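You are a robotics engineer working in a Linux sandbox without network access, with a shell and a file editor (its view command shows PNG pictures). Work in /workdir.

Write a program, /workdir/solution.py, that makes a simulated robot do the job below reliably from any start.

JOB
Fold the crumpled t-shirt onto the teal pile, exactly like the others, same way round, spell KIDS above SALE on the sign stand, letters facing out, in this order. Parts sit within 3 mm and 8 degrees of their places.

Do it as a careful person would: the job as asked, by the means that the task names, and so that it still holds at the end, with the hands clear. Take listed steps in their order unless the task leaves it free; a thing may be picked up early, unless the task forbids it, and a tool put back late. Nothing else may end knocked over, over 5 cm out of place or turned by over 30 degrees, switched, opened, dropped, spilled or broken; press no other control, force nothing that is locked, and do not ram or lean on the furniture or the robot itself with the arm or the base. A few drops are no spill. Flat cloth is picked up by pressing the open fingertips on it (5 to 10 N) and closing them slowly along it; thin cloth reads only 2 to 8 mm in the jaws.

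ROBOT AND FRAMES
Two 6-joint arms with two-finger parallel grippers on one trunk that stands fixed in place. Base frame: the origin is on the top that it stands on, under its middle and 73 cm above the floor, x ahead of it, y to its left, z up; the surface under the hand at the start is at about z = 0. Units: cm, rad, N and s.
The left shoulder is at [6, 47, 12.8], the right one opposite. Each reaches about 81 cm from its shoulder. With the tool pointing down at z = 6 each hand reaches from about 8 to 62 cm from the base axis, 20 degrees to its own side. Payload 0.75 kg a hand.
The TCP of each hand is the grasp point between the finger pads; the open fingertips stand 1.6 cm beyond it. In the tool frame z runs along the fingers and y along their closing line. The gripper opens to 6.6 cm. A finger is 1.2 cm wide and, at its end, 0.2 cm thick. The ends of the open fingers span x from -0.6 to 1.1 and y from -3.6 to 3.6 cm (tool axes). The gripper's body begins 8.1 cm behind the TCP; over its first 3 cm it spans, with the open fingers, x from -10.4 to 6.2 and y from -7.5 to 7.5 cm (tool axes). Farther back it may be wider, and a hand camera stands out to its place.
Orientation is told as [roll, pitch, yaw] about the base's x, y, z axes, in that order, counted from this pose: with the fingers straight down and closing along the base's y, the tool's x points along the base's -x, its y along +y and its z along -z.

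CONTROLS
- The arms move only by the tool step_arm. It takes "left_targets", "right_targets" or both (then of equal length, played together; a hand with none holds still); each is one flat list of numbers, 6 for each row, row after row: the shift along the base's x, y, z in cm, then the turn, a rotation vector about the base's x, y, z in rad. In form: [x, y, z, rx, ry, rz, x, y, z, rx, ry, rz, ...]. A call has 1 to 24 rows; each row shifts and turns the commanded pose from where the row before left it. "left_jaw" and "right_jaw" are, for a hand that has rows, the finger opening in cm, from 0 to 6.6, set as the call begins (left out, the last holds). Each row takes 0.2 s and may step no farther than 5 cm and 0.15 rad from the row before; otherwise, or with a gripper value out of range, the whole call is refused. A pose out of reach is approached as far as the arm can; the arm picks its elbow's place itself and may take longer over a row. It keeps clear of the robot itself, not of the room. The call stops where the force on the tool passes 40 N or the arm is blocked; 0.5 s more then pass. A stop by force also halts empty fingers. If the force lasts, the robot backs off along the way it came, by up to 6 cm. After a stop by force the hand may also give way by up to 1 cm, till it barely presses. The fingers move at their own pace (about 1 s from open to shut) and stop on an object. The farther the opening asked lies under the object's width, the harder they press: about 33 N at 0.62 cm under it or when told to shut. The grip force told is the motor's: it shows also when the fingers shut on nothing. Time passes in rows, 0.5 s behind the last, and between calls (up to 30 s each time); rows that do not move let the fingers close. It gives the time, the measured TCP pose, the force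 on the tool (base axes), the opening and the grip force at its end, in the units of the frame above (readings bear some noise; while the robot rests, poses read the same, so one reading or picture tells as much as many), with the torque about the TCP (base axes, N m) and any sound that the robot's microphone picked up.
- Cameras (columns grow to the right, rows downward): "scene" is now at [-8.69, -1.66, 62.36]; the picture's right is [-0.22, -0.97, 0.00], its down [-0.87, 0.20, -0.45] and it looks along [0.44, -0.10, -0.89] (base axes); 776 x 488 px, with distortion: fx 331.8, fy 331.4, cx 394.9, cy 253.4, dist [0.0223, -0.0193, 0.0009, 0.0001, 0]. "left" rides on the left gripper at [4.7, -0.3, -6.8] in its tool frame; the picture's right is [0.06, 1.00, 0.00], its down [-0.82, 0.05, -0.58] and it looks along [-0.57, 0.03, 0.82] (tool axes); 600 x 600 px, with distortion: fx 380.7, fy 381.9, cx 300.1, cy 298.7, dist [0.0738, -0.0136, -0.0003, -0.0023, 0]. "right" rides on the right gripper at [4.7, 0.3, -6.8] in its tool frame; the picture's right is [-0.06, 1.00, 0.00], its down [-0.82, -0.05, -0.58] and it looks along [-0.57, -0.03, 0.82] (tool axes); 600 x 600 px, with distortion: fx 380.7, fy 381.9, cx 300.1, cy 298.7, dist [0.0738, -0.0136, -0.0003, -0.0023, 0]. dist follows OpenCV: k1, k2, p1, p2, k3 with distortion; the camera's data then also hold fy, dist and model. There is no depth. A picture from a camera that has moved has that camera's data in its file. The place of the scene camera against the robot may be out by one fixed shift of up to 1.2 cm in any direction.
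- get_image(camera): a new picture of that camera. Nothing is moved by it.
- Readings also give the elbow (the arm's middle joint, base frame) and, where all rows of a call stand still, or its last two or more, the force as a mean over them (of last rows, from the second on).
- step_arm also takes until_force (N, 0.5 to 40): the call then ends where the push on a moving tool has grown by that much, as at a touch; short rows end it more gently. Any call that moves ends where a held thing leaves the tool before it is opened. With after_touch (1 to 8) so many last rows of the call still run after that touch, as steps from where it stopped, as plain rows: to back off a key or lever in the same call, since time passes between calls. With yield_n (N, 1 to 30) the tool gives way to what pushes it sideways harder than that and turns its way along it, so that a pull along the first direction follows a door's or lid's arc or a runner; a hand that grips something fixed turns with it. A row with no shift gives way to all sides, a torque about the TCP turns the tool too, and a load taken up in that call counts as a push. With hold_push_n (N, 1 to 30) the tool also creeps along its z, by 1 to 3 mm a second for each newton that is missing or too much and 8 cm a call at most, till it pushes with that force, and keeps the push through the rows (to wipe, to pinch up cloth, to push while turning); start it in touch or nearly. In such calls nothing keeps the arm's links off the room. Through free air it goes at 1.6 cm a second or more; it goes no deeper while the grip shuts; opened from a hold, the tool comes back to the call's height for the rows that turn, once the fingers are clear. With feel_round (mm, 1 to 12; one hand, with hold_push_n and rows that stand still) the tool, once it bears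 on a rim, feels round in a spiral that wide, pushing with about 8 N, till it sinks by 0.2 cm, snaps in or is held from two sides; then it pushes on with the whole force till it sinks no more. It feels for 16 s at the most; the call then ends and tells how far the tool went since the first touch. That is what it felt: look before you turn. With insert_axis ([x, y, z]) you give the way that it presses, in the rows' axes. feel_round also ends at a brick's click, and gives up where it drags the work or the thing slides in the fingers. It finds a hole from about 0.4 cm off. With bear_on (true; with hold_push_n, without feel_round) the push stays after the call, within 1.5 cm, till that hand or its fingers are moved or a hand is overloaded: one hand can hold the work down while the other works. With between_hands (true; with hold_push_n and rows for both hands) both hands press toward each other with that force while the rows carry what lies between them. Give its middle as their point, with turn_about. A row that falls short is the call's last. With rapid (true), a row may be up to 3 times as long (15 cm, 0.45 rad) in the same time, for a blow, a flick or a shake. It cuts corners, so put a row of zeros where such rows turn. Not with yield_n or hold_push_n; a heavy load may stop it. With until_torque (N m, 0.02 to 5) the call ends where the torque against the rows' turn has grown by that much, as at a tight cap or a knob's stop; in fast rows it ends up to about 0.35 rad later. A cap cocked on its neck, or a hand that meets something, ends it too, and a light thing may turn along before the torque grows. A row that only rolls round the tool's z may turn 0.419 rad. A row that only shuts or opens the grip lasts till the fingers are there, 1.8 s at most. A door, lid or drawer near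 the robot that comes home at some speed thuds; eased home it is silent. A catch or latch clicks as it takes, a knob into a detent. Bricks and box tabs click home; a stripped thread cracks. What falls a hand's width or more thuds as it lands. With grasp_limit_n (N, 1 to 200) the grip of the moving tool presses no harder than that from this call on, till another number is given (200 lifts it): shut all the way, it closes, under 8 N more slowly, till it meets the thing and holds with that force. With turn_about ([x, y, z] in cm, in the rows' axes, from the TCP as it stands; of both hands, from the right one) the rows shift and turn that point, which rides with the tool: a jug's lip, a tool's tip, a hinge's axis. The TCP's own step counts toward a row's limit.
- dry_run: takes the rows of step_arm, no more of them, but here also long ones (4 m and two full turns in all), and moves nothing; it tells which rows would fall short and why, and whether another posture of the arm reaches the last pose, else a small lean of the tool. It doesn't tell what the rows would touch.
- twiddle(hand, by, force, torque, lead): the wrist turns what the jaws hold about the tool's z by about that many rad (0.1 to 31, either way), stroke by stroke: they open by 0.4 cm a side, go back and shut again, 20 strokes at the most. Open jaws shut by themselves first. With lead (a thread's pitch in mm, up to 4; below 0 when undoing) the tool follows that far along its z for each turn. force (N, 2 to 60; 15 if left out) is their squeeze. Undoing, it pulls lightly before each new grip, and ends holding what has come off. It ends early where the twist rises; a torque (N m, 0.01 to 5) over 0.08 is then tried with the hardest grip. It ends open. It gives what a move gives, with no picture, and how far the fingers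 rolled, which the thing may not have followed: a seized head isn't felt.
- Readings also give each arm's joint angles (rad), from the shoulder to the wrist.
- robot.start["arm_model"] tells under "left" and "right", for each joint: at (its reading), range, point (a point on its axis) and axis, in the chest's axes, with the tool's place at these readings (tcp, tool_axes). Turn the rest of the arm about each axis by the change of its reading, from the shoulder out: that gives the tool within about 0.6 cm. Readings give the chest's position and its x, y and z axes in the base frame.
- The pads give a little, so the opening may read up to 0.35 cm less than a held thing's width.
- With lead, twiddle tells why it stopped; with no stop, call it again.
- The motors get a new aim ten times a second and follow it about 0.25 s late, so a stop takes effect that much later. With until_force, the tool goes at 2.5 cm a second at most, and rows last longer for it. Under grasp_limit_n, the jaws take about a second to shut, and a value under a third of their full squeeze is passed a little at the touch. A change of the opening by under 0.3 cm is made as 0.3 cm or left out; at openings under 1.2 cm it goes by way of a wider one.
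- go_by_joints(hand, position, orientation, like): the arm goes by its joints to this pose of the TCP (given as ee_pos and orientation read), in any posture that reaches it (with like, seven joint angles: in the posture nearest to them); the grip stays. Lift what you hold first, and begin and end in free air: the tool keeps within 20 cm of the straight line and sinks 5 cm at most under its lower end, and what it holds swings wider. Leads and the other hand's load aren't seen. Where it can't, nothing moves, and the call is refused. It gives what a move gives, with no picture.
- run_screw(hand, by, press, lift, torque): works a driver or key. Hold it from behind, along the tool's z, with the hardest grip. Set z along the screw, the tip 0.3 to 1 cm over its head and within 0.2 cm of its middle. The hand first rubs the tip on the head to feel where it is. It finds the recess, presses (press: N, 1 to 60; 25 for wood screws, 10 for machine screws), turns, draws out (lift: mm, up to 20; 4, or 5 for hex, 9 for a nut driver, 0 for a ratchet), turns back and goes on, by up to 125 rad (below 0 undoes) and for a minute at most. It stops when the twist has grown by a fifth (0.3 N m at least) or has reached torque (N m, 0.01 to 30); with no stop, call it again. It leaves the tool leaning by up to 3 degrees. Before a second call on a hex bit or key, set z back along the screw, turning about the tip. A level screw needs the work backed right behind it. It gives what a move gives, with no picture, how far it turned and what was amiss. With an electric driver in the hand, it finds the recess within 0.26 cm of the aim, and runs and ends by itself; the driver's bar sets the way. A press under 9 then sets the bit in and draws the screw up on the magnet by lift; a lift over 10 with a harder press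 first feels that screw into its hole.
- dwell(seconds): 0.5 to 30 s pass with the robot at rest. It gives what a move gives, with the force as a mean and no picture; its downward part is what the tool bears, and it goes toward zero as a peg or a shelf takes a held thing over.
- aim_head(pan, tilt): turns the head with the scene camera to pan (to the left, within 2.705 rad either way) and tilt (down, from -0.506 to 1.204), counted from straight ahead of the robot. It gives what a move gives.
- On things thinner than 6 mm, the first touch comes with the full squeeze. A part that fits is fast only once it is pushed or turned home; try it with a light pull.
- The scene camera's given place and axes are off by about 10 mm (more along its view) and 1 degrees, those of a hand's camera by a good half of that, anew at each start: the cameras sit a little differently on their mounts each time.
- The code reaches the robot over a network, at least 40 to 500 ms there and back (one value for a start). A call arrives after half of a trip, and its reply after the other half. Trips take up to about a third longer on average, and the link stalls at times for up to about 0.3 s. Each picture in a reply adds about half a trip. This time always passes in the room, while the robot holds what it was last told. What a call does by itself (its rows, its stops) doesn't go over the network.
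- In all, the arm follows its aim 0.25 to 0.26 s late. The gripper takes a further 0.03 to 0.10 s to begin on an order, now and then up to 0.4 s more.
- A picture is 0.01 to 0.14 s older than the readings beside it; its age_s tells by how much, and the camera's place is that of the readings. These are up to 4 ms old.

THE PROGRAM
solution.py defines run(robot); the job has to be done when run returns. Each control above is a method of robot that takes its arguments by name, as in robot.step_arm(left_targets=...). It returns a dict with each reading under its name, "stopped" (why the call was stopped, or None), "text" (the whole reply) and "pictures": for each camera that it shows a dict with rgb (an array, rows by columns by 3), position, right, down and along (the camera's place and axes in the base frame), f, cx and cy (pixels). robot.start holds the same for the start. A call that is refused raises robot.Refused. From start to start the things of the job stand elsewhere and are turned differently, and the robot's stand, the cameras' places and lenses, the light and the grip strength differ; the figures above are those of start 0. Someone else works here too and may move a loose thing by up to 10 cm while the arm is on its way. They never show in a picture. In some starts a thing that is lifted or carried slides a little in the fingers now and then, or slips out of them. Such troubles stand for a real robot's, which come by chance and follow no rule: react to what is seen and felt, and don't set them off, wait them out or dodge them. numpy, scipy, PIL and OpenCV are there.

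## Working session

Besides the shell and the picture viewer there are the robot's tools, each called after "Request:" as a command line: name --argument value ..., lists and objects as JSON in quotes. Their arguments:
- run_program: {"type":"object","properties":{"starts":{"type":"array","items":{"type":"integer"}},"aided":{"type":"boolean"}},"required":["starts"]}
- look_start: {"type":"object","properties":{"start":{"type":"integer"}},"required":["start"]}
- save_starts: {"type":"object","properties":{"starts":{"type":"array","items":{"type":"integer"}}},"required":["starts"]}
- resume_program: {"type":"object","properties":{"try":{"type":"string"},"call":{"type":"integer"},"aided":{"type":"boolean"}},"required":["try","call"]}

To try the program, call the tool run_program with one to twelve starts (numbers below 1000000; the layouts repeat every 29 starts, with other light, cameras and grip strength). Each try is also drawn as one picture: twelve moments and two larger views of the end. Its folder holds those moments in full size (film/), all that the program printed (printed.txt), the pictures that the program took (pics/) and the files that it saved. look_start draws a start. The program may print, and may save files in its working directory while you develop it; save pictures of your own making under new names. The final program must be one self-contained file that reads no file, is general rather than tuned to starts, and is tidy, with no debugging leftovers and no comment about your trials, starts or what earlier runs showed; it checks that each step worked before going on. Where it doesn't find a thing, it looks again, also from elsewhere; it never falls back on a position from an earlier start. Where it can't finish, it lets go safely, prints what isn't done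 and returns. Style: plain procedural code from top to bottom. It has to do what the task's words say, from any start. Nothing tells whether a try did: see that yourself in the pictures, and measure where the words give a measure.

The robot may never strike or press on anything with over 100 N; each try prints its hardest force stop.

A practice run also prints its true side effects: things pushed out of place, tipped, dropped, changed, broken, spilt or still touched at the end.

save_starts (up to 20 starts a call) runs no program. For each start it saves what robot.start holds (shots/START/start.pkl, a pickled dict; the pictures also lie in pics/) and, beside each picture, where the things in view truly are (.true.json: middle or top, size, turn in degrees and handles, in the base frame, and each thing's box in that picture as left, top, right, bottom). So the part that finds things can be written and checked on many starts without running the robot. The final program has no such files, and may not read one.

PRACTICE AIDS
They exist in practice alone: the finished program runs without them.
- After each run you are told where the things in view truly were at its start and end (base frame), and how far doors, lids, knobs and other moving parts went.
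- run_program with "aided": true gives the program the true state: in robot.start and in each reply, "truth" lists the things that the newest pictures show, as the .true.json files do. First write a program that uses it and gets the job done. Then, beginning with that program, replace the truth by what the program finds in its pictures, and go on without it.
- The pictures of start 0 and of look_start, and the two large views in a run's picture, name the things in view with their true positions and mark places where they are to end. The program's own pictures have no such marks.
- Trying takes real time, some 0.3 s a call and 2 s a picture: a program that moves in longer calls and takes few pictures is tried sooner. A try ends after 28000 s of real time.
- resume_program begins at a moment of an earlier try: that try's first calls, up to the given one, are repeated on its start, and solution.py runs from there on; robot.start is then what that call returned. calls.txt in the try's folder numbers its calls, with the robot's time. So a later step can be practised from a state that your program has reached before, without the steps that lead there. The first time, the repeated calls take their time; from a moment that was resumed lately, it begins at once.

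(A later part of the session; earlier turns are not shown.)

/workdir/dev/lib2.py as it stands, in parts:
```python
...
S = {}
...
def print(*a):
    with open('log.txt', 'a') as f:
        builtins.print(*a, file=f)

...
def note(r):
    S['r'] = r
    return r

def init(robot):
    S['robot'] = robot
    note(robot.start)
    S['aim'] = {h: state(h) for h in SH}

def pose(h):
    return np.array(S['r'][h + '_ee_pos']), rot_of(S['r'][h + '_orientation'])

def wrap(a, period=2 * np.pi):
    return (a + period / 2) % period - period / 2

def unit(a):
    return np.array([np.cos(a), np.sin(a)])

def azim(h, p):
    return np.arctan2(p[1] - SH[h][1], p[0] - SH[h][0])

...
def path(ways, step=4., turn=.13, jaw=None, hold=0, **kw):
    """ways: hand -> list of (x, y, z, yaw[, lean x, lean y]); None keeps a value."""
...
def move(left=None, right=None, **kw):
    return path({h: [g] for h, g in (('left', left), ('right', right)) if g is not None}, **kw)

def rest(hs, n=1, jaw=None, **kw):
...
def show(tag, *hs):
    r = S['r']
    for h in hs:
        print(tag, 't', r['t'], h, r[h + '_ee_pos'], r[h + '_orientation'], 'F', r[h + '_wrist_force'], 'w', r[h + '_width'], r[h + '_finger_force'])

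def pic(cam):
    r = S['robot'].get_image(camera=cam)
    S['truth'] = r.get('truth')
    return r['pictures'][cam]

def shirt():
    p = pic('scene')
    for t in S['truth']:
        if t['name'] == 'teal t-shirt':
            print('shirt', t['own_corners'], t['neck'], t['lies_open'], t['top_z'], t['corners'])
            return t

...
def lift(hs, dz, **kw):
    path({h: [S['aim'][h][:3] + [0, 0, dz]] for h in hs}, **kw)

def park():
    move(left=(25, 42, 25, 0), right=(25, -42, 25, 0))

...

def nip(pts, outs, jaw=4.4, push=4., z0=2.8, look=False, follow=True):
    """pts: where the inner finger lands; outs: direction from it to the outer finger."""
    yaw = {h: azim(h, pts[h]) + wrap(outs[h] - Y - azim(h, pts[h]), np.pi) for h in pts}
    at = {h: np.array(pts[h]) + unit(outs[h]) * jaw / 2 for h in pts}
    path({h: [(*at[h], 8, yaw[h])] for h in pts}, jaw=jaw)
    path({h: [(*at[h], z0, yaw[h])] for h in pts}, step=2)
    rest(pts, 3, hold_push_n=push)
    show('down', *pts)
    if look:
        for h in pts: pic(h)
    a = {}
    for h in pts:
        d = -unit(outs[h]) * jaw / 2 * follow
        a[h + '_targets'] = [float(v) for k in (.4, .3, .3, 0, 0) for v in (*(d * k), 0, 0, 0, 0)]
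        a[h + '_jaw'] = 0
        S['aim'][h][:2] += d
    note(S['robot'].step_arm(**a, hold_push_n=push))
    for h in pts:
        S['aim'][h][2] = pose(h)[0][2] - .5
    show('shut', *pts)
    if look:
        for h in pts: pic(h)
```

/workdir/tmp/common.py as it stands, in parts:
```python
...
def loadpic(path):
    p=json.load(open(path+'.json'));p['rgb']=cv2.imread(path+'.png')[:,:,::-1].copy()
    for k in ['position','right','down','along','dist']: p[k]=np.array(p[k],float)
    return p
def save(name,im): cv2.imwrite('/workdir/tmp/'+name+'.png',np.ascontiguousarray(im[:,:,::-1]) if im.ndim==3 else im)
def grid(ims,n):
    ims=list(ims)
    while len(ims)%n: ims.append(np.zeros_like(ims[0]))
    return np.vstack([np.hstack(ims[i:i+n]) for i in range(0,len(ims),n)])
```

```bash
cd /workdir; cat tmp/common.py tmp/show.py tmp/top.py; for i in 8 9 10 11; do echo "--- e$i"; cat dev/e$i.py; done
```

```text
import pickle, numpy as np, cv2, json
def Kd(p):
    return np.array([[p['f'],0,p['cx']],[0,p.get('fy',p['f']),p['cy']],[0,0,1.]]), np.array(p.get('dist',[0]*5),float)
def project(p,P):
    P=np.asarray(P,float).reshape(-1,3)
    R=np.array([p['right'],p['down'],p['along']],float)
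    c=(P-np.array(p['position']))@R.T
    x=c[:,0]/c[:,2];y=c[:,1]/c[:,2]
    k1,k2,p1,p2,k3=p['dist']
    r2=x*x+y*y;rad=1+k1*r2+k2*r2*r2+k3*r2**3
    xd=x*rad+2*p1*x*y+p2*(r2+2*x*x);yd=y*rad+p1*(r2+2*y*y)+2*p2*x*y
    return np.stack([p['f']*xd+p['cx'],p['fy']*yd+p['cy']],1)
def ortho(p,x0,x1,y0,y1,res=0.2,z=0):
    xs=np.arange(x1,x0,-res);ys=np.arange(y1,y0,-res)
    X,Y=np.meshgrid(xs,ys,indexing='ij')
    uv=project(p,np.stack([X.ravel(),Y.ravel(),np.full(X.size,z)],1)).reshape(*X.shape,2).astype(np.float32)
    return cv2.remap(np.ascontiguousarray(p['rgb']),uv[...,0],uv[...,1],cv2.INTER_CUBIC)
def loadpic(path):
    p=json.load(open(path+'.json'));p['rgb']=cv2.imread(path+'.png')[:,:,::-1].copy()
    for k in ['position','right','down','along','dist']: p[k]=np.array(p[k],float)
    return p
def save(name,im): cv2.imwrite('/workdir/tmp/'+name+'.png',np.ascontiguousarray(im[:,:,::-1]) if im.ndim==3 else im)
def grid(ims,n):
    ims=list(ims)
    while len(ims)%n: ims.append(np.zeros_like(ims[0]))
    return np.vstack([np.hstack(ims[i:i+n]) for i in range(0,len(ims),n)])
import sys,glob
from common import *
d=sys.argv[1]; 
if d=='last': d=sorted(glob.glob('/workdir/runs/*'))[-1]
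else: d='/workdir/runs/'+d
cams=sys.argv[2].split(',') if len(sys.argv)>2 else ['scene']
a=int(sys.argv[3]) if len(sys.argv)>3 else 1
b=int(sys.argv[4]) if len(sys.argv)>4 else 9999
n=int(sys.argv[5]) if len(sys.argv)>5 else 3
W=1500//n; H=int(W*.66)
ims=[]
for f in sorted(glob.glob(d+'/pics/*.png'),key=lambda f:int(f.split('/')[-1].split('_')[0])):
    k,c=f.split('/')[-1][:-4].split('_')[:2]
    if c in cams and a<=int(k)<=b:
        im=cv2.imread(f)[:,:,::-1]
        if c=='scene': im=im[:,18:758]
        else: im=im[:396]
        im=cv2.resize(im,(W,H),interpolation=cv2.INTER_AREA)
        cv2.putText(im,k+c[0],(4,18),0,.6,(255,255,0),2); ims.append(im)
save('m',grid(ims,n))
import sys,glob
from common import *
d=sys.argv[1]
d=sorted(glob.glob('/workdir/runs/*'))[-1] if d=='last' else '/workdir/runs/'+d
a=int(sys.argv[2]); res=float(sys.argv[3]) if len(sys.argv)>3 else .12
x0,x1,y0,y1=[float(v) for v in sys.argv[4].split(',')] if len(sys.argv)>4 else (4,62,-32,18)
ims=[]
for f in sorted(glob.glob(d+'/pics/*scene.png'),key=lambda f:int(f.split('/')[-1].split('_')[0]))[a:]:
    im=ortho(loadpic(f[:-4]),x0,x1,y0,y1,res,.5)
    for x in range(10,70,10): cv2.putText(im,'-'+str(x),(0,int((x1-x)/res)+4),0,.4,(255,255,0))
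    for y in range(-60,70,10): cv2.putText(im,'|'+str(y),(int((y1-y)/res),10),0,.4,(255,255,0))
    ims.append(im)
save('m',grid(ims,min(len(ims),1600//im.shape[1])))
--- e8

def run(robot):
    init(robot)
    H = ('left', 'right')
    c = -7.
    def both(l, w=13.7):
        return {'left': [(x, c + w, z) for x, z in l], 'right': [(x, c - w, z) for x, z in l]}
    path(both([(18, 44), (22, 40), (47, 8), (54, 3)]), step=4.9, turn=.149)
    show('low', *H)
    rest(H, jaw=4)
    lift(H, 10)
    park()
    shirt()
--- e9

def run(robot):
    init(robot)
    H = ('left', 'right')
    c = -7.; f = 9.85
    pinch({'left': (52.5, 7.3), 'right': (26, 12.)}, {'left': 0, 'right': 0}, jaw=4)
    path({'left': arc((52.5, 7.3), (52.5, 2 * (c + f) - 5.3), k=.6), 'right': arc((26, 12), (26, 2 * (c + f) - 10))})
    show('low', *H)
    pic('left'); pic('right')
    rest(H, jaw=2.5)
    lift(H, 8)
    park()
    shirt()
    H = ('right',)
    pinch({'right': (26, -25.7)}, {'right': 0}, jaw=4)
    path({'right': arc((26, -25.7), (26, 2 * (c - f) + 23.7))})
    rest(H, jaw=2.5)
    lift(H, 8)
    shirt()
    pinch({'right': (51.5, -22)}, {'right': 0}, jaw=4)
    path({'right': arc((51.5, -22), (51.5, 2 * (c - f) + 20), k=.6)})
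    rest(H, jaw=2.5)
    lift(H, 8)
    park()
    shirt()
--- e10

def run(robot):
    init(robot)
    c = -7.; f = 9.85
    H = ('right',)
    pinch({'right': (25, -24.3)}, {'right': 0}, jaw=4.4, z0=2.8)
    path({'right': arc((25, -24.3), (25, 2 * (c - f) + 22.1))})
    rest(H, jaw=3)
    lift(H, 8)
    move(right=(40, -35, 14, 0))
    shirt()
    pinch({'right': (53, -20.7)}, {'right': 0}, jaw=4.4)
    path({'right': arc((53, -20.7), (53, 2 * (c - f) + 18.5), k=.6)})
    rest(H, jaw=3)
    lift(H, 8)
    park()
    shirt()
--- e11

def run(robot):
    init(robot)
    H = ('left', 'right')
    nip({'left': (53.7, -2.9), 'right': (53.5, -15.5)}, {'left': np.pi / 4, 'right': -np.pi / 4}, jaw=5)
    path({'left': arc((53.7, -2.9), (20.7, -2.4), k=.42, z1=3.6), 'right': arc((53.5, -15.5), (20.9, -15.2), k=.42, z1=3.6)})
    show('low', *H)
    rest(H, jaw=3)
    lift(H, 9)
    park()
    shirt()
```

```bash
cd /workdir; tail -3 runs/014_start7/calls.txt; cat runs/014_start7/log.txt; cd tmp; python top.py 014_start7 -1 0.1 4,62,-32,62; ls ../runs/014_start7; cat ../shots/7/pics/000_scene.true.json | head -c 3000
```

```text
140 241.1 s step_arm
141 244.1 s step_arm
142 244.2 s get_image
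down t 233.1 left [55.52, -0.93, 2.37] [0.005, -0.593, -0.778] F [-6.4, 6.1, 5.2] w 4.97 0.1
down t 233.1 right [55.14, -17.45, 2.08] [-0.004, -0.019, 0.785] F [1.1, 0.7, 7.2] w 5.04 0.6
shut t 234.7 left [54.0, -2.92, 2.25] [0.01, -0.597, -0.787] F [-7.1, 7.4, 5.6] w 0.42 8.6
shut t 234.7 right [53.71, -15.94, 2.04] [-0.003, -0.017, 0.782] F [6.9, 4.1, 6.5] w 0.26 30.4
SHORT right [ 20.9 -15.2   3.6] [ 22.72 -16.96   4.45] []
low t 238.6 left [20.61, -2.18, 4.65] [0.005, -0.005, -0.74] F [-4.9, 9.1, 7.4] w 0.39 7.4
low t 238.6 right [22.72, -16.96, 4.45] [-0.012, 0.021, 0.646] F [5.9, -10.9, -3.4] w 0.26 29.6
SHORT right [ 20.9 -15.2  12.6] [ 22.55 -17.02  12.24] []
shirt [[24.0, -15.4, 4.3], [20.1, -4.5, 4.2], [23.4, -2.8, 0.8], [21.6, -17.4, 1.2]] [15.3, -7.3, 0.4] 0.26 6.4 [[33.7, 1.7, 1.7], [16.0, 1.1, 0.5], [16.8, -17.6, 0.9], [33.5, -18.3, 1.7]]
calls.txt
film
film.png
log.txt
pics
printed.txt
solution.py
{"time_s": 0.0, "things": [{"name": "teal t-shirt", "centre": [30.2, -8.1, 3.0], "corners": [[32.0, 1.5, 0.3], [21.4, -9.5, 0.9], [30.1, -19.0, 1.1], [41.6, -4.1, 0.8]], "top_z": 9.8, "own_corners": [[31.0, -15.2, 0.2], [30.4, -9.7, 0.1], [40.4, -4.5, 0.1], [22.7, -14.1, 0.1]], "lies_open": 0.2, "neck": [32.9, 0.6, 0.4], "box": [381, 186, 479, 267]}, {"name": "sign stand", "centre": [31.8, 18.2, 2.7], "size": [13.6, 9.2, 5.3], "yaw": -34.0, "tilt": 0, "foot_top_z": [0.0, 5.3], "box": [258, 183, 340, 263]}, {"name": "letter block", "centre": [37.7, -41.7, 2.0], "size": [2.4, 2.2, 3.0], "yaw": 80.0, "tilt": 0, "foot_top_z": [0.5, 3.5], "box": [570, 183, 588, 200]}, {"name": "letter block", "centre": [33.1, -45.6, 2.0], "size": [2.4, 2.2, 3.0], "yaw": -87.0, "tilt": 0, "foot_top_z": [0.5, 3.5], "box": [592, 199, 614, 217]}, {"name": "letter block", "centre": [39.9,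 -50.8, 2.0], "size": [2.4, 2.2, 3.0], "yaw": -99.0, "tilt": 0, "foot_top_z": [0.5, 3.5], "box": [607, 174, 627, 191]}, {"name": "letter block", "centre": [33.1, -35.2, 2.0], "size": [2.4, 2.2, 3.0], "yaw": -83.0, "tilt": 0, "foot_top_z": [0.5, 3.5], "box": [545, 201, 564, 219]}, {"name": "letter block", "centre": [25.7, -50.7, 1.5], "size": [2.4, 2.2, 3.0], "yaw": -174.0, "tilt": 0, "foot_top_z": [0.0, 3.0], "box": [627, 230, 650, 248]}, {"name": "letter block", "centre": [39.9, -45.6, 2.0], "size": [2.4, 2.2, 3.0], "yaw": -83.0, "tilt": 0, "foot_top_z": [0.5, 3.5], "box": [584, 174, 604, 192]}, {"name": "letter block", "centre": [33.1, -40.4, 2.0], "size": [2.4, 2.2, 3.0], "yaw": -99.0, "tilt": 0, "foot_top_z": [0.5, 3.5], "box": [570, 200, 588, 218]}, {"name": "letter block", "centre": [39.9, -35.2, 2.0], "size": [2.4, 2.2, 3.0], "yaw": -99.0, "tilt": 0, "foot_top_z": [0.5, 3.5], "box": [539, 176, 556, 193]}, {"name": "folded teal t-shirt", "centre": [32.3, 42.5, 3.1], "size": [18.9, 22.9, 2.1], "yaw": -89.0, "tilt": 0, "foot_top_z": [2.1, 4.2], "box": [125, 181, 234, 275]}, {"name": "folded teal t-shirt", "centre": [32.5, 42.1, 1.0], "size": [18.9, 22.9, 2.1], "yaw": -90.0, "tilt": 0, "foot_top_z": [-0.2, 2.2], "box": [134, 193, 240, 280]}, {"name": "sorting tub", "centre": [60.3, 36.1, 3.0], "size": [29.0, 22.0, 6.0], "yaw": -95.0, "tilt": 0, "foot_top_z": [0.0, 6.0], "box": [156, 83, 304, 170]}, {"name": "letter tray", "centre": [36.5, -43.0, 0.6], "size": [22.0, 14.0, 1.1], "yaw": -90.0, "tilt": 0, "foot_top_z": [0.0, 1.1], "box": [527, 172, 644, 229]}, {"name": "orange shorts", "centre": [56.7, -47.9, 3.6], "corners": [[65.6, -35.4, 2.1], [49.9, -33.0, 5.0], [51.0, -57.3, 1.9], [66.6, -59.9, 1.4]], "top_z": 9.9, "own_corners": [[61.5, -51.9, 0.5], [59.5, -40.9, 0.5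], [61.8, -39.2, 3.0], [65.8, -52.2, 0.9]], "lies_open": 0.19, "neck": [57.5, -39.4, 4.9], "box": [523, 83, 642, 152]}]}
```

View /workdir/tmp/m.png

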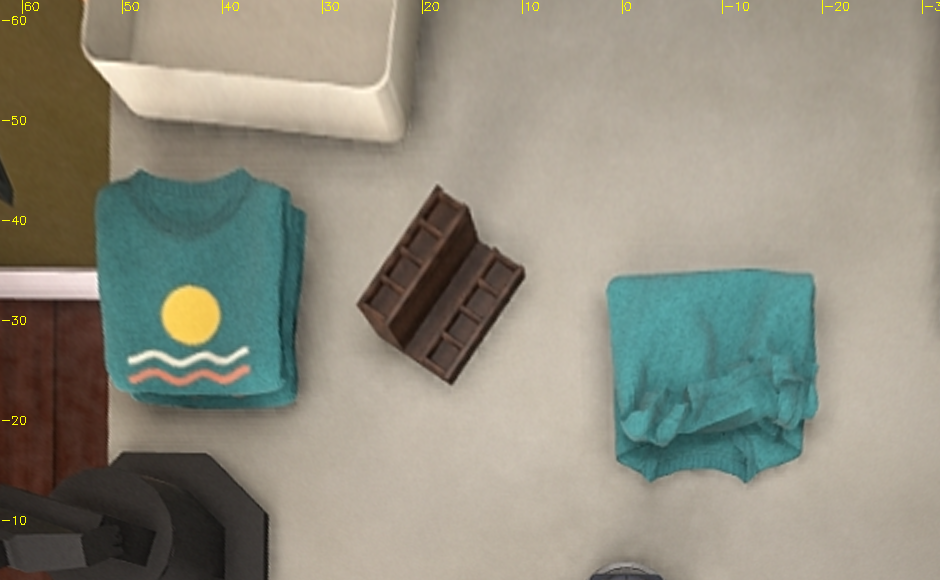

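```bash
cd /workdir; cat > dev/e12.py <<'EOF'

def run(robot):
    init(robot)
    H = ('left',)
    nip({'left': (30.6, -8.8)}, {'left': 0.}, jaw=5.6, z0=3.2, look=True)
    path({'left': [(29, -8.8, 9), (25, -8.8, 17), (20, -8.8, 24), (20, -8.8, 31)]}, step=3)
    show('up', *H)
    pic('scene'); pic('left')
    yaw = S['aim']['left'][3]
    path({'left': [(34, 10, 33), (41, 42.5, 32, -np.pi / 2 if yaw < 0 else np.pi / 2)]}, step=3, hold=3)
    show('over', *H)
    pic('scene'); pic('left')
    path({'left': [(41, 42.5, 25.5)]}, step=2)
    pic('scene')
    path({'left': [(37, 42.5, 22), (32, 42.5, 18)]}, step=2)
    pic('scene')
    path({'left': [(27, 42.5, 13), (23, 42.5, 7.5)]}, step=2)
    show('low', *H)
    pic('scene'); pic('left')
    rest(H, jaw=3.5)
    lift(H, 10)
    move(left=(30, 10, 25, 0))
    shirt()
EOF
cat dev/lib2.py dev/e12.py > solution.py
```

```text
(no output)
```

Request:
resume_program --try "014_start7" --call 142 --aided true

```text
start 7: the program ran to its end; ended at 274 s after 23 calls; force stops 0; side effects: none; picture: runs/015_start7/film.png
truly, at the start (base frame, cm): teal t-shirt middle [30.2, -8.1, 3.0], its own corners (two of the hem, then the upper outer ends) [[31.0, -15.2, 0.2], [30.4, -9.7, 0.1], [40.4, -4.5, 0.1], [22.7, -14.1, 0.1]], the middle of its top edge [32.9, 0.6, 0.4], 20% lying open; sign stand middle [31.8, 18.2, 2.7], turned -34.0 degrees; letter block middle [37.7, -41.7, 2.0], turned 80.0 degrees; letter block middle [33.1, -45.6, 2.0], turned -87.0 degrees; letter block middle [39.9, -50.8, 2.0], turned -99.0 degrees; letter block middle [33.1, -35.2, 2.0], turned -83.0 degrees; letter block middle [25.7, -50.7, 1.5], turned -174.0 degrees; letter block middle [39.9, -45.6,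 2.0], turned -83.0 degrees; letter block middle [33.1, -40.4, 2.0], turned -99.0 degrees; letter block middle [39.9, -35.2, 2.0], turned -99.0 degrees; folded teal t-shirt middle [32.3, 42.5, 3.1], turned -89.0 degrees; folded teal t-shirt middle [32.5, 42.1, 1.0], turned -90.0 degrees; sorting tub middle [60.3, 36.1, 3.0], turned -95.0 degrees; letter tray middle [36.5, -43.0, 0.6], turned -90.0 degrees; orange shorts middle [56.7, -47.9, 3.6], its own corners (two of the hem, then the upper outer ends) [[61.5, -51.9, 0.5], [59.5, -40.9, 0.5], [61.8, -39.2, 3.0], [65.8, -52.2, 0.9]], the middle of its top edge [57.5, -39.4, 4.9], 19% lying open
truly, at the end (base frame, cm): teal t-shirt middle [31.5, 44.7, 6.4], its own corners (two of the hem, then the upper outer ends) [[37.6, 39.7, 5.3], [39.2, 50.6, 4.3], [32.4, 50.1, 5.4], [44.4, 45.4, 3.9]], the middle of its top edge [37.2, 44.1, 4.3], 25% lying open; sign stand middle [31.8, 18.2, 2.7], turned -34.0 degrees; letter block middle [37.7, -41.7, 2.0], turned 80.0 degrees; letter block middle [33.1, -45.6, 2.0], turned -87.0 degrees; letter block middle [39.9, -50.8, 2.0], turned -99.0 degrees; letter block middle [33.1, -35.2, 2.0], turned -83.0 degrees; letter block middle [25.7, -50.7, 1.5], turned -174.0 degrees; letter block middle [39.9, -45.6, 2.0], turned -83.0 degrees; letter block middle [33.1, -40.4, 2.0], turned -99.0 degrees; letter block middle [39.9, -35.2, 2.0], turned -99.0 degrees; letter tray middle [36.5, -43.0, 0.6], turned -90.0 degrees; orange shorts middle [56.7, -47.9, 3.6], its own corners (two of the hem, then the upper outer ends) [[61.5, -51.9, 0.5], [59.5, -40.9, 0.5], [61.8, -39.2, 3.0], [65.8, -52.2, 0.9]], the middle of its top edge [57.5, -39.4, 4.9], 19% lying open; folded teal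 t-shirt middle [32.3, 42.5, 3.1], turned -89.0 degrees; sorting tub middle [56.5, -47.0, 3.0], turned -90.0 degrees; folded teal t-shirt middle [32.5, 42.1, 1.0], turned -90.0 degrees
```

```bash
cd /workdir; cat runs/015_start7/log.txt; cd tmp; python show.py last scene,left 0 9999 4
```

```text
down t 250.3 left [33.54, -8.46, 2.42] [0.093, -0.216, -1.576] F [-3.7, 8.0, 3.4] w 5.59 0.1
shut t 252.2 left [31.45, -8.61, 2.1] [0.101, -0.225, -1.574] F [1.8, -2.7, 5.3] w 0.55 17.7
up t 255.4 left [20.25, -9.12, 29.59] [0.129, -0.517, -1.607] F [0.9, -2.3, -1.2] w 0.47 30.2
over t 261.1 left [41.15, 42.49, 32.76] [-0.021, -0.016, -1.564] F [-2.2, 0.6, -3.6] w 0.47 29.8
low t 267.7 left [23.07, 42.73, 8.77] [-0.016, -0.012, -1.564] F [2.9, -0.4, 0.8] w 0.47 29.9
shirt [[37.6, 39.7, 5.3], [39.2, 50.6, 4.3], [32.4, 50.1, 5.4], [44.4, 45.4, 3.9]] [37.2, 44.1, 4.3] 0.25 11.5 [[30.6, 54.5, 4.2], [21.1, 45.2, 7.4], [33.6, 32.2, 5.7], [45.3, 44.3, 4.2]]
```

View /workdir/tmp/m.png

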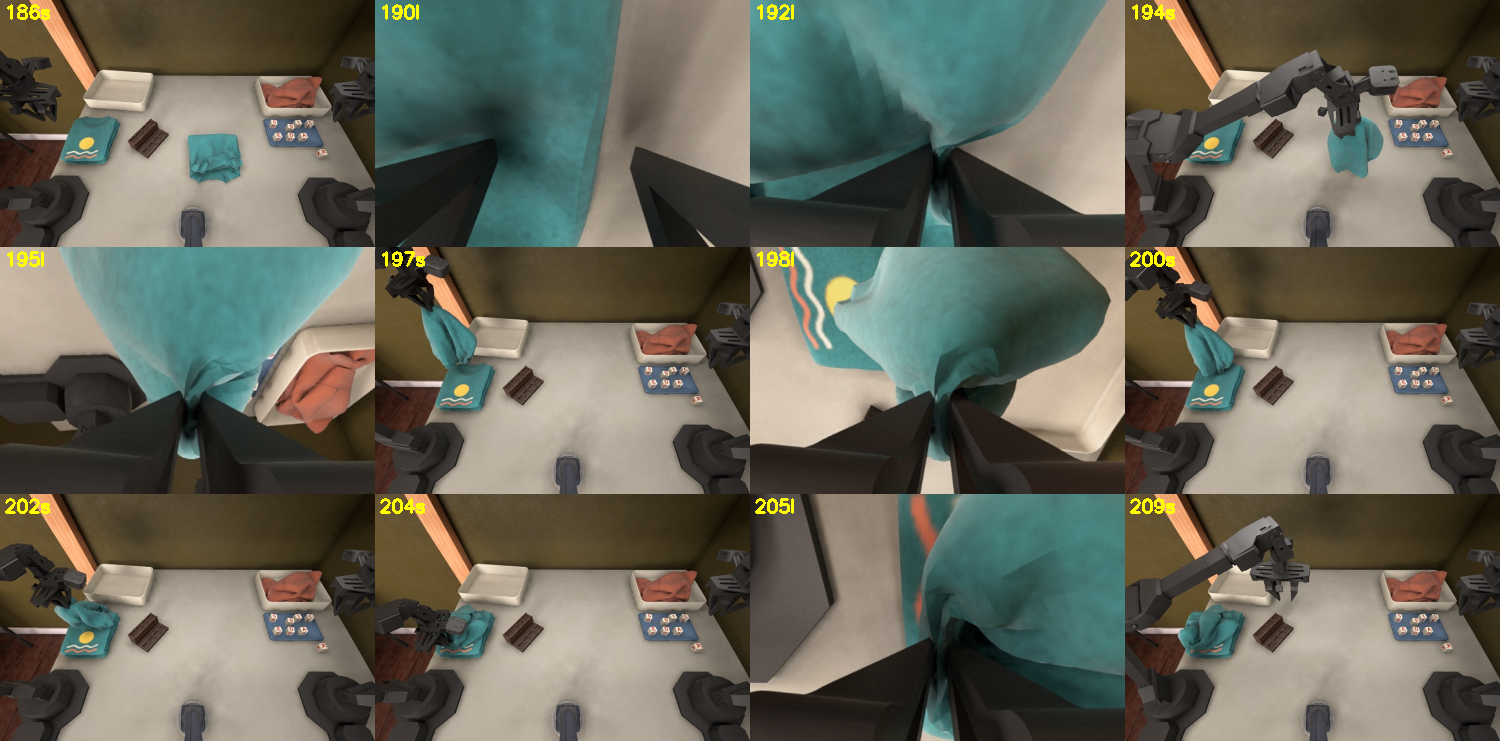

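View /workdir/runs/015_start7/film.png

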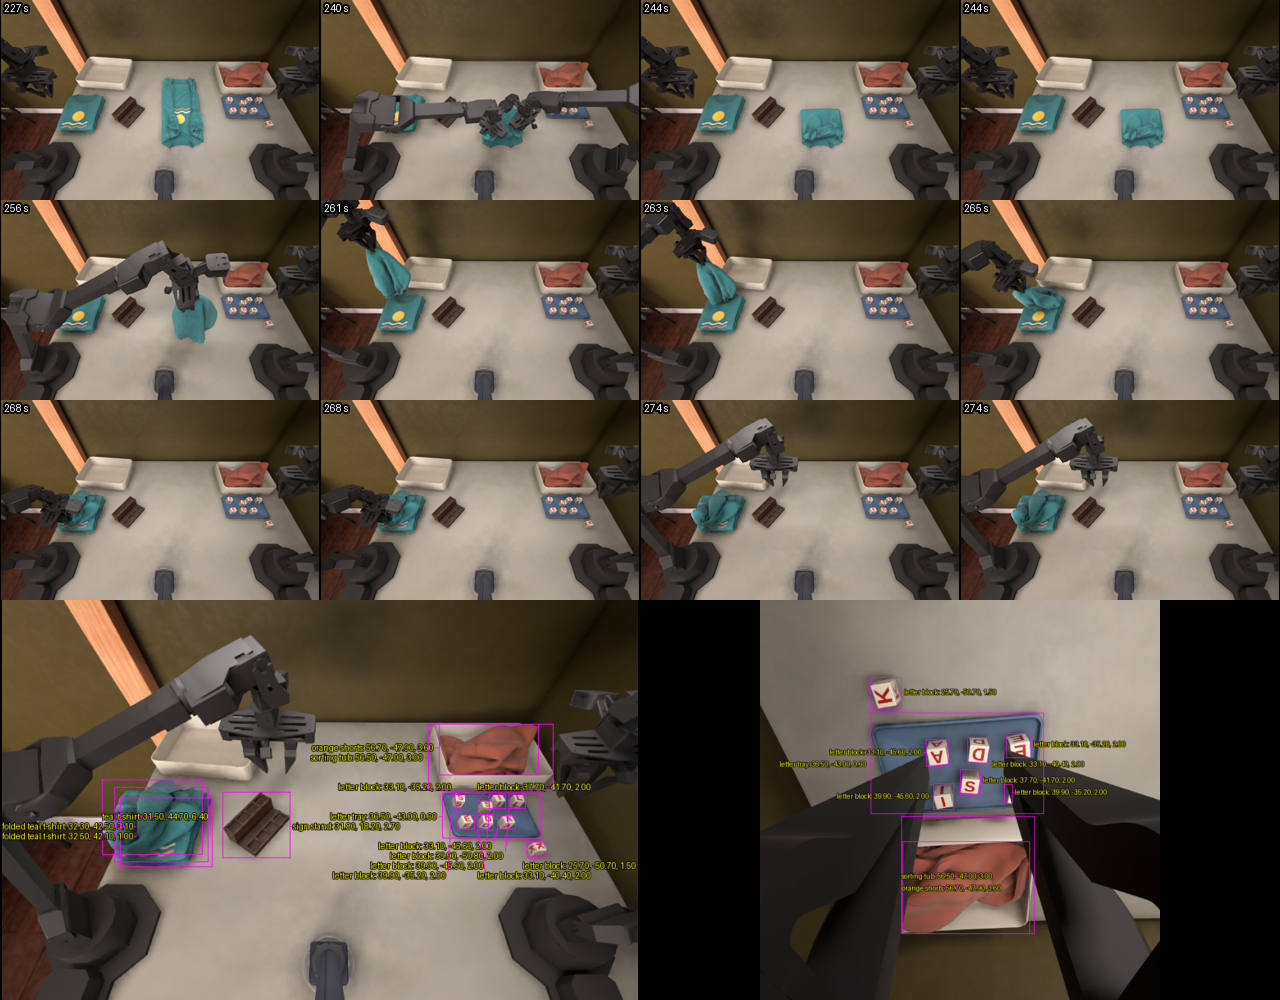

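```bash
cd /workdir/tmp; python - <<'EOF'
from common import *
ims=[]
for k,box in ((194,(380,100,560,380)),(197,(20,20,200,300)),(200,(20,20,200,300)),(202,(20,80,200,360)),(209,(80,120,260,400))):
    p=loadpic(f'/workdir/runs/015_start7/pics/{k}_scene')
    x0,y0,x1,y1=box
    if k in(197,200,202): x0+=70;x1+=70
    ims.append(cv2.resize(p['rgb'][y0:y1,x0:x1],None,fx=1.75,fy=1.75,interpolation=cv2.INTER_CUBIC))
save('m',grid(ims,5))
import glob,json
for s in range(29):
    t=json.load(open(f'/workdir/shots/{s}/pics/000_scene.true.json'))['things']
    g=lambda n:[x for x in t if x['name']==n]
    st=g('sign stand'); pl=g('folded teal t-shirt')
    print(s,[(x['centre'][:2],x['yaw']) for x in st],[(x['centre'][:2],x['yaw']) for x in pl[:1]])
EOF
```

```text
0 [([34.4, 29.4], 163.0)] []
1 [([37.5, 26.5], -90.0)] []
2 [([36.2, 26.0], -88.0)] []
3 [([36.2, 25.8], -87.0)] [([31.9, 46.6], -88.0)]
4 [([35.6, 16.6], 31.0)] [([32.0, 41.8], -89.0)]
5 [([37.5, 30.7], -96.0)] []
6 [([33.5, 22.6], -178.0)] [([31.7, 41.2], -85.0)]
7 [([31.8, 18.2], -34.0)] [([32.3, 42.5], -89.0)]
8 [([37.5, 26.5], -90.0)] []
9 [([32.6, 25.3], -70.0)] []
10 [([35.3, 30.7], -79.0)] []
11 [([37.8, 27.8], 92.0)] []
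12 [([36.2, 28.7], 173.0)] []
13 [([34.5, 23.2], -134.0)] [([32.1, 45.9], -94.0)]
14 [([33.4, 31.4], -91.0)] []
15 [([34.7, 24.8], -9.0)] []
16 [([32.7, 20.8], -10.0)] [([32.1, 41.2], -89.0)]
17 [([37.5, 31.5], -90.0)] []
18 [([34.7, 16.5], 3.0)] [([31.3, 40.5], -81.0)]
19 [([36.5, 28.6], 110.0)] []
20 [([32.5, 26.5], -90.0)] []
21 [([37.5, 31.5], -90.0)] []
22 [([34.1, 31.1], -95.0)] []
23 [([32.2, 29.9], -16.0)] []
24 [([35.5, 20.9], -5.0)] [([32.5, 41.0], -82.0)]
25 [([39.6, 25.2], -4.0)] []
26 [([33.2, 17.3], -117.0)] [([31.2, 39.7], -93.0)]
27 [([35.5, 27.9], 146.0)] []
28 [([33.4, 18.8], -150.0)] [([33.2, 40.6], -92.0)]
```

View /workdir/tmp/m.png

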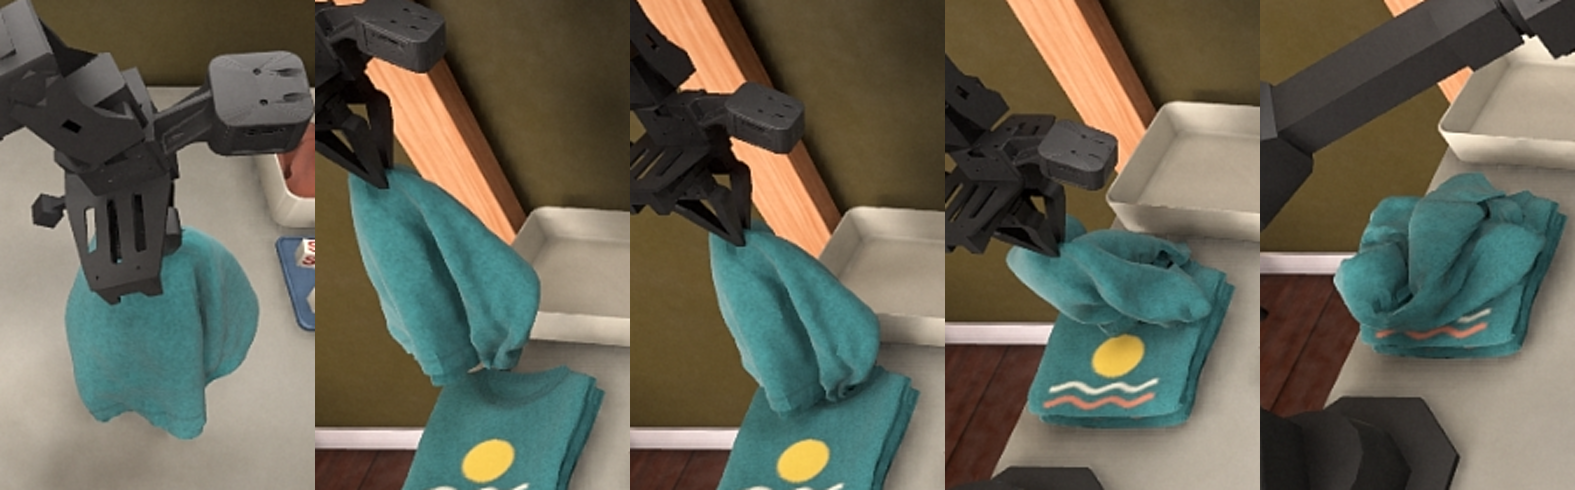

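```bash
cd /workdir; cat > dev/e13.py <<'EOF'

def things(*names):
    pic('scene')
    for t in S['truth']:
        if t['name'] in names: print(t['name'], t['centre'], t.get('yaw'), t.get('tilt'))

def run(robot):
    init(robot)
    H = ('right',)
    nip({'right': (24.5, -15.3)}, {'right': -Y}, jaw=5.6, z0=3.2, look=True)
    path({'right': [(24.5, -17, 2.8), (24.5, -28, 2.8)]}, step=1.5)
    show('dragged', *H)
    pic('right')
    rest(H, jaw=3.5)
    lift(H, 10)
    move(right=(25, -42, 25, 0))
    shirt()
    H = ('left',)
    nip({'left': (24.5, -14)}, {'left': Y}, jaw=5.6, z0=3.2, look=True)
    path({'left': [(24.5, -12, 2.8), (24.5, 4, 2.8)]}, step=1.5)
    show('dragged', *H)
    pic('left')
    rest(H, jaw=3.5)
    lift(H, 10)
    move(left=(25, 42, 25, 0))
    shirt()
    yaw = np.radians(-34)
    n = unit(yaw + Y)
    c = np.array([31.8, 18.2])
    for side in (1, -1):
        pass
    path({'left': [(*c, 12, yaw)]}, jaw=6.6)
    pic('left')
    things('sign stand', 'folded teal t-shirt')
    path({'left': [(32, 29, 12, 0)]}, jaw=0)
    path({'left': [(32, 29.5, 3.5, 0)]}, step=2)
    for i in range(3):
        path({'left': [(32, 31.5 + 2 * i, 3.5, 0)]}, step=.5, until_force=20)
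        show('push pile', *H)
    path({'left': [(32, 29.5, 3.5, 0)]}, step=2)
    for i in range(3):
        path({'left': [(32, 27 - 2 * i, 3.5, 0)]}, step=.5, until_force=20)
        show('push stand', *H)
    lift(H, 10)
    move(left=(20, 55, 25, 0))
    things('sign stand', 'folded teal t-shirt')
EOF
cat dev/lib2.py dev/e13.py > solution.py
```

```text
(no output)
```

Request:
resume_program --try "014_start7" --call 142 --aided true

```text
start 7: the program ran to its end; ended at 301 s after 39 calls; force stops 0; side effects: none; picture: runs/016_start7/film.png
truly, at the start (base frame, cm): teal t-shirt middle [30.2, -8.1, 3.0], its own corners (two of the hem, then the upper outer ends) [[31.0, -15.2, 0.2], [30.4, -9.7, 0.1], [40.4, -4.5, 0.1], [22.7, -14.1, 0.1]], the middle of its top edge [32.9, 0.6, 0.4], 20% lying open; sign stand middle [31.8, 18.2, 2.7], turned -34.0 degrees; letter block middle [37.7, -41.7, 2.0], turned 80.0 degrees; letter block middle [33.1, -45.6, 2.0], turned -87.0 degrees; letter block middle [39.9, -50.8, 2.0], turned -99.0 degrees; letter block middle [33.1, -35.2, 2.0], turned -83.0 degrees; letter block middle [25.7, -50.7, 1.5], turned -174.0 degrees; letter block middle [39.9, -45.6, 2.0], turned -83.0 degrees; letter block middle [33.1, -40.4, 2.0], turned -99.0 degrees; letter block middle [39.9, -35.2, 2.0], turned -99.0 degrees; folded teal t-shirt middle [32.3, 42.5, 3.1], turned -89.0 degrees; folded teal t-shirt middle [32.5, 42.1, 1.0], turned -90.0 degrees; sorting tub middle [60.3, 36.1, 3.0], turned -95.0 degrees; letter tray middle [36.5, -43.0, 0.6], turned -90.0 degrees; orange shorts middle [56.7, -47.9, 3.6], its own corners (two of the hem, then the upper outer ends) [[61.5, -51.9, 0.5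], [59.5, -40.9, 0.5], [61.8, -39.2, 3.0], [65.8, -52.2, 0.9]], the middle of its top edge [57.5, -39.4, 4.9], 19% lying open
truly, at the end (base frame, cm): teal t-shirt middle [24.4, 0.1, 1.4], its own corners (two of the hem, then the upper outer ends) [[23.3, -9.4, 2.3], [19.6, 1.6, 4.9], [21.2, 5.1, 1.0], [21.9, -9.0, 1.1]], the middle of its top edge [14.4, 0.7, 0.8], 27% lying open; sign stand middle [31.8, 16.3, 2.7], turned -26.0 degrees; letter block middle [37.7, -41.7, 2.0], turned 80.0 degrees; letter block middle [33.1, -45.6, 2.0], turned -87.0 degrees; letter block middle [39.9, -50.8, 2.0], turned -99.0 degrees; letter block middle [33.1, -35.2, 2.0], turned -83.0 degrees; letter block middle [25.7, -50.7, 1.5], turned -174.0 degrees; letter block middle [39.9, -45.6, 2.0], turned -83.0 degrees; letter block middle [33.1, -40.4, 2.0], turned -99.0 degrees; letter block middle [39.9, -35.2, 2.0], turned -99.0 degrees; letter tray middle [36.5, -43.0, 0.6], turned -90.0 degrees; folded teal t-shirt middle [32.5, 45.2, 3.1], turned -90.0 degrees; folded teal t-shirt middle [32.7, 44.1, 1.0], turned -91.0 degrees; orange shorts middle [56.7, -47.9, 3.6], its own corners (two of the hem, then the upper outer ends) [[61.5, -51.9, 0.5], [59.5, -40.9, 0.5], [61.8, -39.2, 3.0], [65.8, -52.2, 0.9]], the middle of its top edge [57.5, -39.4, 4.9], 19% lying open; sorting tub middle [56.5, -47.0, 3.0], turned -90.0 degrees
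```

```bash
cd /workdir; cat runs/016_start7/log.txt; cd tmp; python show.py last scene,left,right 0 9999 4
```

```text
down t 249.0 right [24.46, -18.21, 3.22] [0.004, -0.016, -0.005] F [0.4, 0.7, 2.1] w 5.56 0.0
shut t 250.9 right [24.47, -15.84, 2.81] [-0.002, -0.014, -0.01] F [-1.8, -4.1, 6.2] w 0.21 28.6
dragged t 253.7 right [24.26, -28.11, 3.0] [-0.01, -0.007, -0.007] F [2.7, 3.6, -0.3] w 0.21 28.4
shirt [[24.5, -25.6, 1.8], [20.2, -14.1, 4.8], [21.5, -9.7, 0.9], [22.8, -24.7, 0.9]] [14.6, -15.0, 0.3] 0.28 5.3 [[31.2, -3.2, 1.2], [13.8, -6.3, 0.5], [20.4, -27.4, 1.5], [34.3, -22.9, 1.2]]
down t 264.3 left [24.54, -10.92, 2.94] [-0.185, -0.073, 0.009] F [-2.0, 5.5, 5.2] w 5.59 0.1
shut t 266.1 left [24.97, -13.81, 2.56] [-0.19, -0.077, 0.014] F [-1.5, 3.9, 4.9] w 0.83 26.7
dragged t 269.6 left [24.4, 3.98, 2.77] [0.009, -0.009, 0.002] F [3.0, -5.5, 1.6] w 0.83 25.6
shirt [[23.3, -9.4, 2.3], [19.6, 1.6, 4.9], [21.2, 5.1, 1.0], [21.9, -9.0, 1.1]] [14.4, 0.7, 0.8] 0.27 5.4 [[31.3, 11.5, 1.4], [13.7, 9.2, 0.5], [16.9, -9.5, 0.7], [33.5, -8.3, 1.3]]
sign stand [31.8, 18.2, 2.7] -34.0 0
folded teal t-shirt [32.3, 42.5, 3.1] -89.0 0
folded teal t-shirt [32.5, 42.1, 1.0] -90.0 0
push pile t 287.1 left [31.9, 31.69, 3.8] [0.007, 0.004, 0.0] F [2.8, -1.8, -0.8] w 0.0 22.5
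push pile t 288.8 left [31.95, 33.52, 3.97] [0.004, 0.002, -0.002] F [4.4, -2.9, -0.5] w 0.0 22.2
push pile t 290.4 left [31.95, 35.46, 3.96] [0.0, 0.0, -0.002] F [3.1, -2.5, 0.7] w 0.0 22.6
push stand t 293.7 left [31.81, 27.36, 4.04] [-0.002, -0.009, 0.004] F [-2.9, 1.4, 0.5] w 0.0 22.8
push stand t 295.4 left [31.89, 25.57, 4.07] [0.0, -0.009, 0.004] F [-2.7, 3.2, 0.4] w 0.0 22.1
push stand t 297.0 left [31.97, 23.54, 4.07] [0.002, -0.011, 0.004] F [-2.1, 3.5, 1.2] w 0.0 22.4
sign stand [31.8, 16.3, 2.7] -26.0 0
folded teal t-shirt [32.5, 45.2, 3.1] -90.0 0
folded teal t-shirt [32.7, 44.1, 1.0] -91.0 0
```

View /workdir/tmp/m.png

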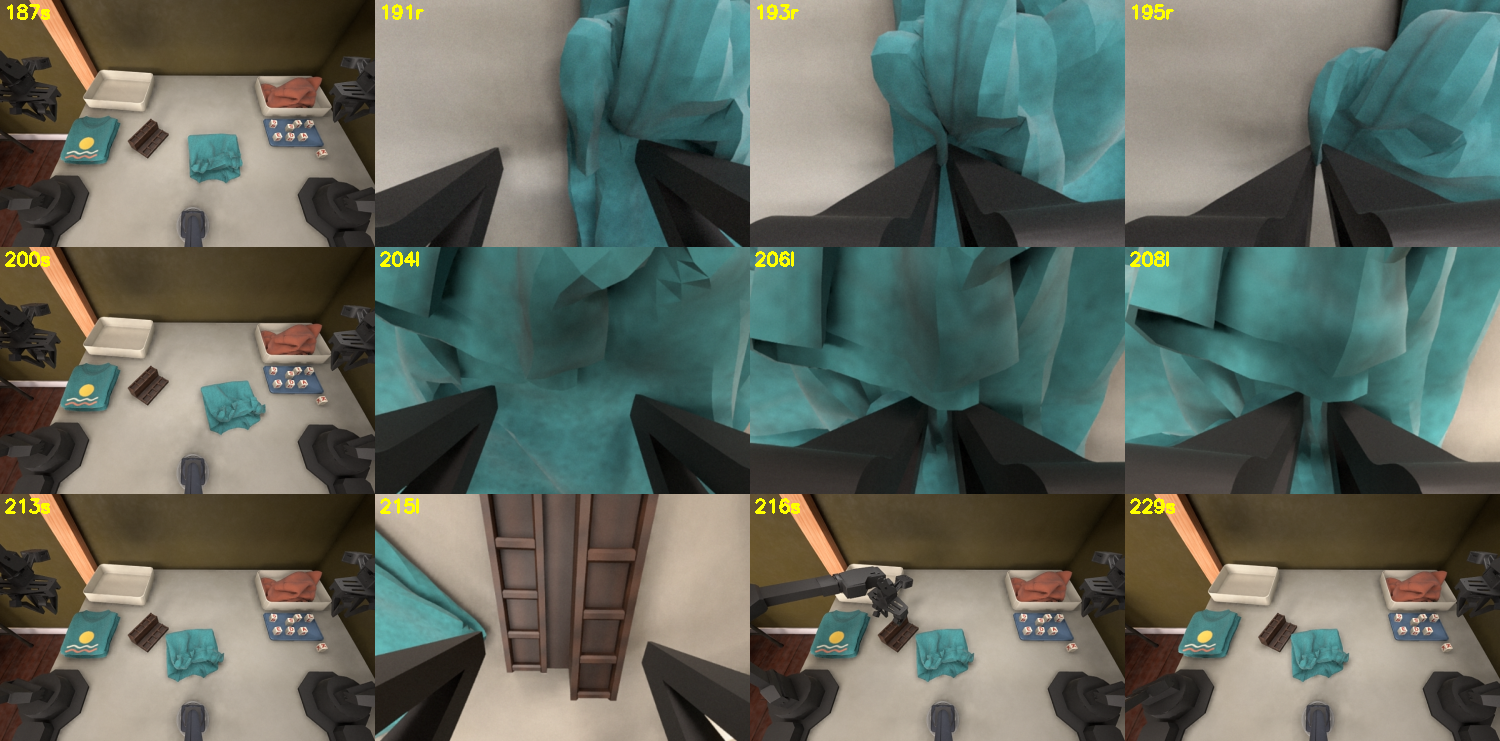

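```bash
cd /workdir
cat runs/013_start7/log.txt | tail -2; cd tmp; python top.py 013_start7 -1 0.08 4,62,-32,56
```

```text
SHORT right [ 53.  -15.2  10.6] [ 52.65 -15.62   8.63] []
shirt [[56.5, -16.1, 1.9], [55.9, -3.3, 1.6], [23.6, -2.7, 1.4], [22.4, -17.7, 2.4]] [15.4, -7.6, 0.2] 0.57 3.5 [[57.2, -0.1, 1.3], [16.0, 1.1, 0.6], [17.1, -18.0, 1.0], [56.4, -18.6, 0.2]]
```

View /workdir/tmp/m.png

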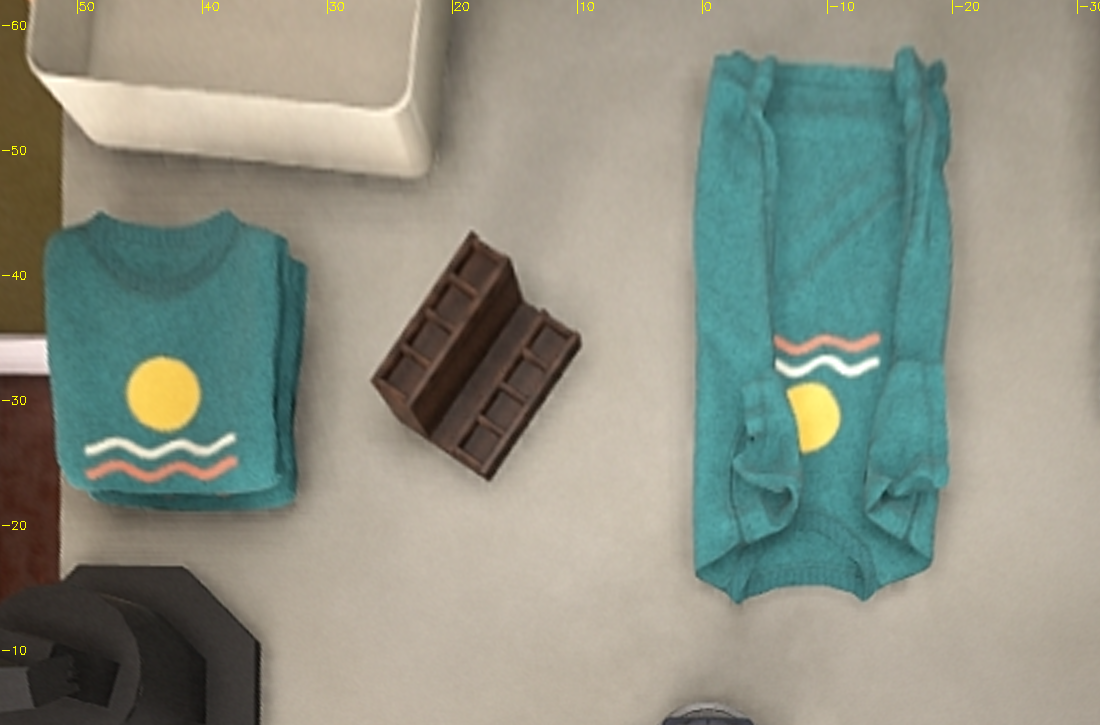

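```bash
cd /workdir; python - <<'EOF'
s=open('dev/lib2.py').read()
i=s.index('def nip(')
s=s[:i]+'''def nip(pts, outs, jaw=4.4, push=4., z0=2.8, look=False, follow=True, yaws=None, leans=None, above=8):
    """pts: where the inner finger lands; outs: direction from it to the outer finger."""
    yaw = yaws or {h: azim(h, pts[h]) + wrap(outs[h] - Y - azim(h, pts[h]), np.pi) for h in pts}
    leans = leans or {h: (0, 0) for h in pts}
    at = {h: np.array(pts[h]) + unit(outs[h]) * jaw / 2 for h in pts}
    path({h: [(*at[h], above, yaw[h], *leans[h])] for h in pts}, jaw=jaw)
    path({h: [(*at[h], z0, yaw[h], *leans[h])] for h in pts}, step=2)
    rest(pts, 3, hold_push_n=push)
    show('down', *pts)
    if look:
        for h in pts: pic(h)
    a = {}
    for h in pts:
        d = -unit(outs[h]) * jaw / 2 * follow
        a[h + '_targets'] = [float(v) for k in (.4, .3, .3, 0, 0) for v in (*(d * k), 0, 0, 0, 0)]
        a[h + '_jaw'] = 0
        S['aim'][h][:2] += d
    note(S['robot'].step_arm(**a, hold_push_n=push))
    for h in pts:
        S['aim'][h][2] = pose(h)[0][2] - .5
    show('shut', *pts)
    if look:
        for h in pts: pic(h)

def things(*names):
    pic('scene')
    for t in S['truth']:
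        if t['name'] in names: print(t['name'], t['centre'], t.get('yaw'), t.get('tilt'))
'''
open('dev/lib2.py','w').write(s)
EOF
cat > dev/e14.py <<'EOF'

def run(robot):
    init(robot)
    H = ('left', 'right')
    c = -9.4
    def both(l, w, c, lean=.3):
        return {'left': [(x, c + w, z, None, 0, -lean) for x, z in l], 'right': [(x, c - w, z, None, 0, lean) for x, z in l]}
    nip({'left': (54.2, c + 6.6), 'right': (54.2, c - 6.6)}, {'left': np.pi / 4, 'right': -np.pi / 4}, jaw=4.6)
    path(both([(50, 8), (43, 14.5), (36.5, 18), (29, 12.5), (23, 6.5), (19.5, 3.8)], 6.8, c), step=3)
    show('low', *H)
    pic('scene')
    rest(H, jaw=3)
    path(both([(17.5, 4), (17, 10)], 7.5, c), step=2)
    park()
    shirt()
    yaw = np.radians(-34)
    g = np.array([31.8, 18.2]) - 2.6 * unit(yaw - Y)
    path({'left': [(*g, 12, yaw)]}, jaw=6.6)
    path({'left': [(*g, 4, yaw)]}, step=2)
    pic('left')
    rest(['left'], 1, jaw=0)
    show('stand', 'left')
    path({'left': [(*g, 7)]}, step=1)
    pic('left')
    path({'left': [(14, 21, 7, -Y), (14, 21, 3.8)]}, step=2)
    rest(['left'], 1, jaw=6.6)
    lift(['left'], 10)
    path({'left': [(32.3, 55, 12, -Y), (32.3, 55, 2.2)]})
    things('sign stand', 'folded teal t-shirt')
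    path({'left': [(32.3, 50, 2.2)]}, step=1)
    pic('left')
    path({'left': [(32.3, 22.5, 2.2)]}, step=1.2)
    show('pushed', 'left')
    path({'left': [(32.3, 25, 3), (32.3, 25, 12)]})
    park()
    things('sign stand', 'folded teal t-shirt')
EOF
cat dev/lib2.py dev/e14.py > solution.py
```

```text
(no output)
```

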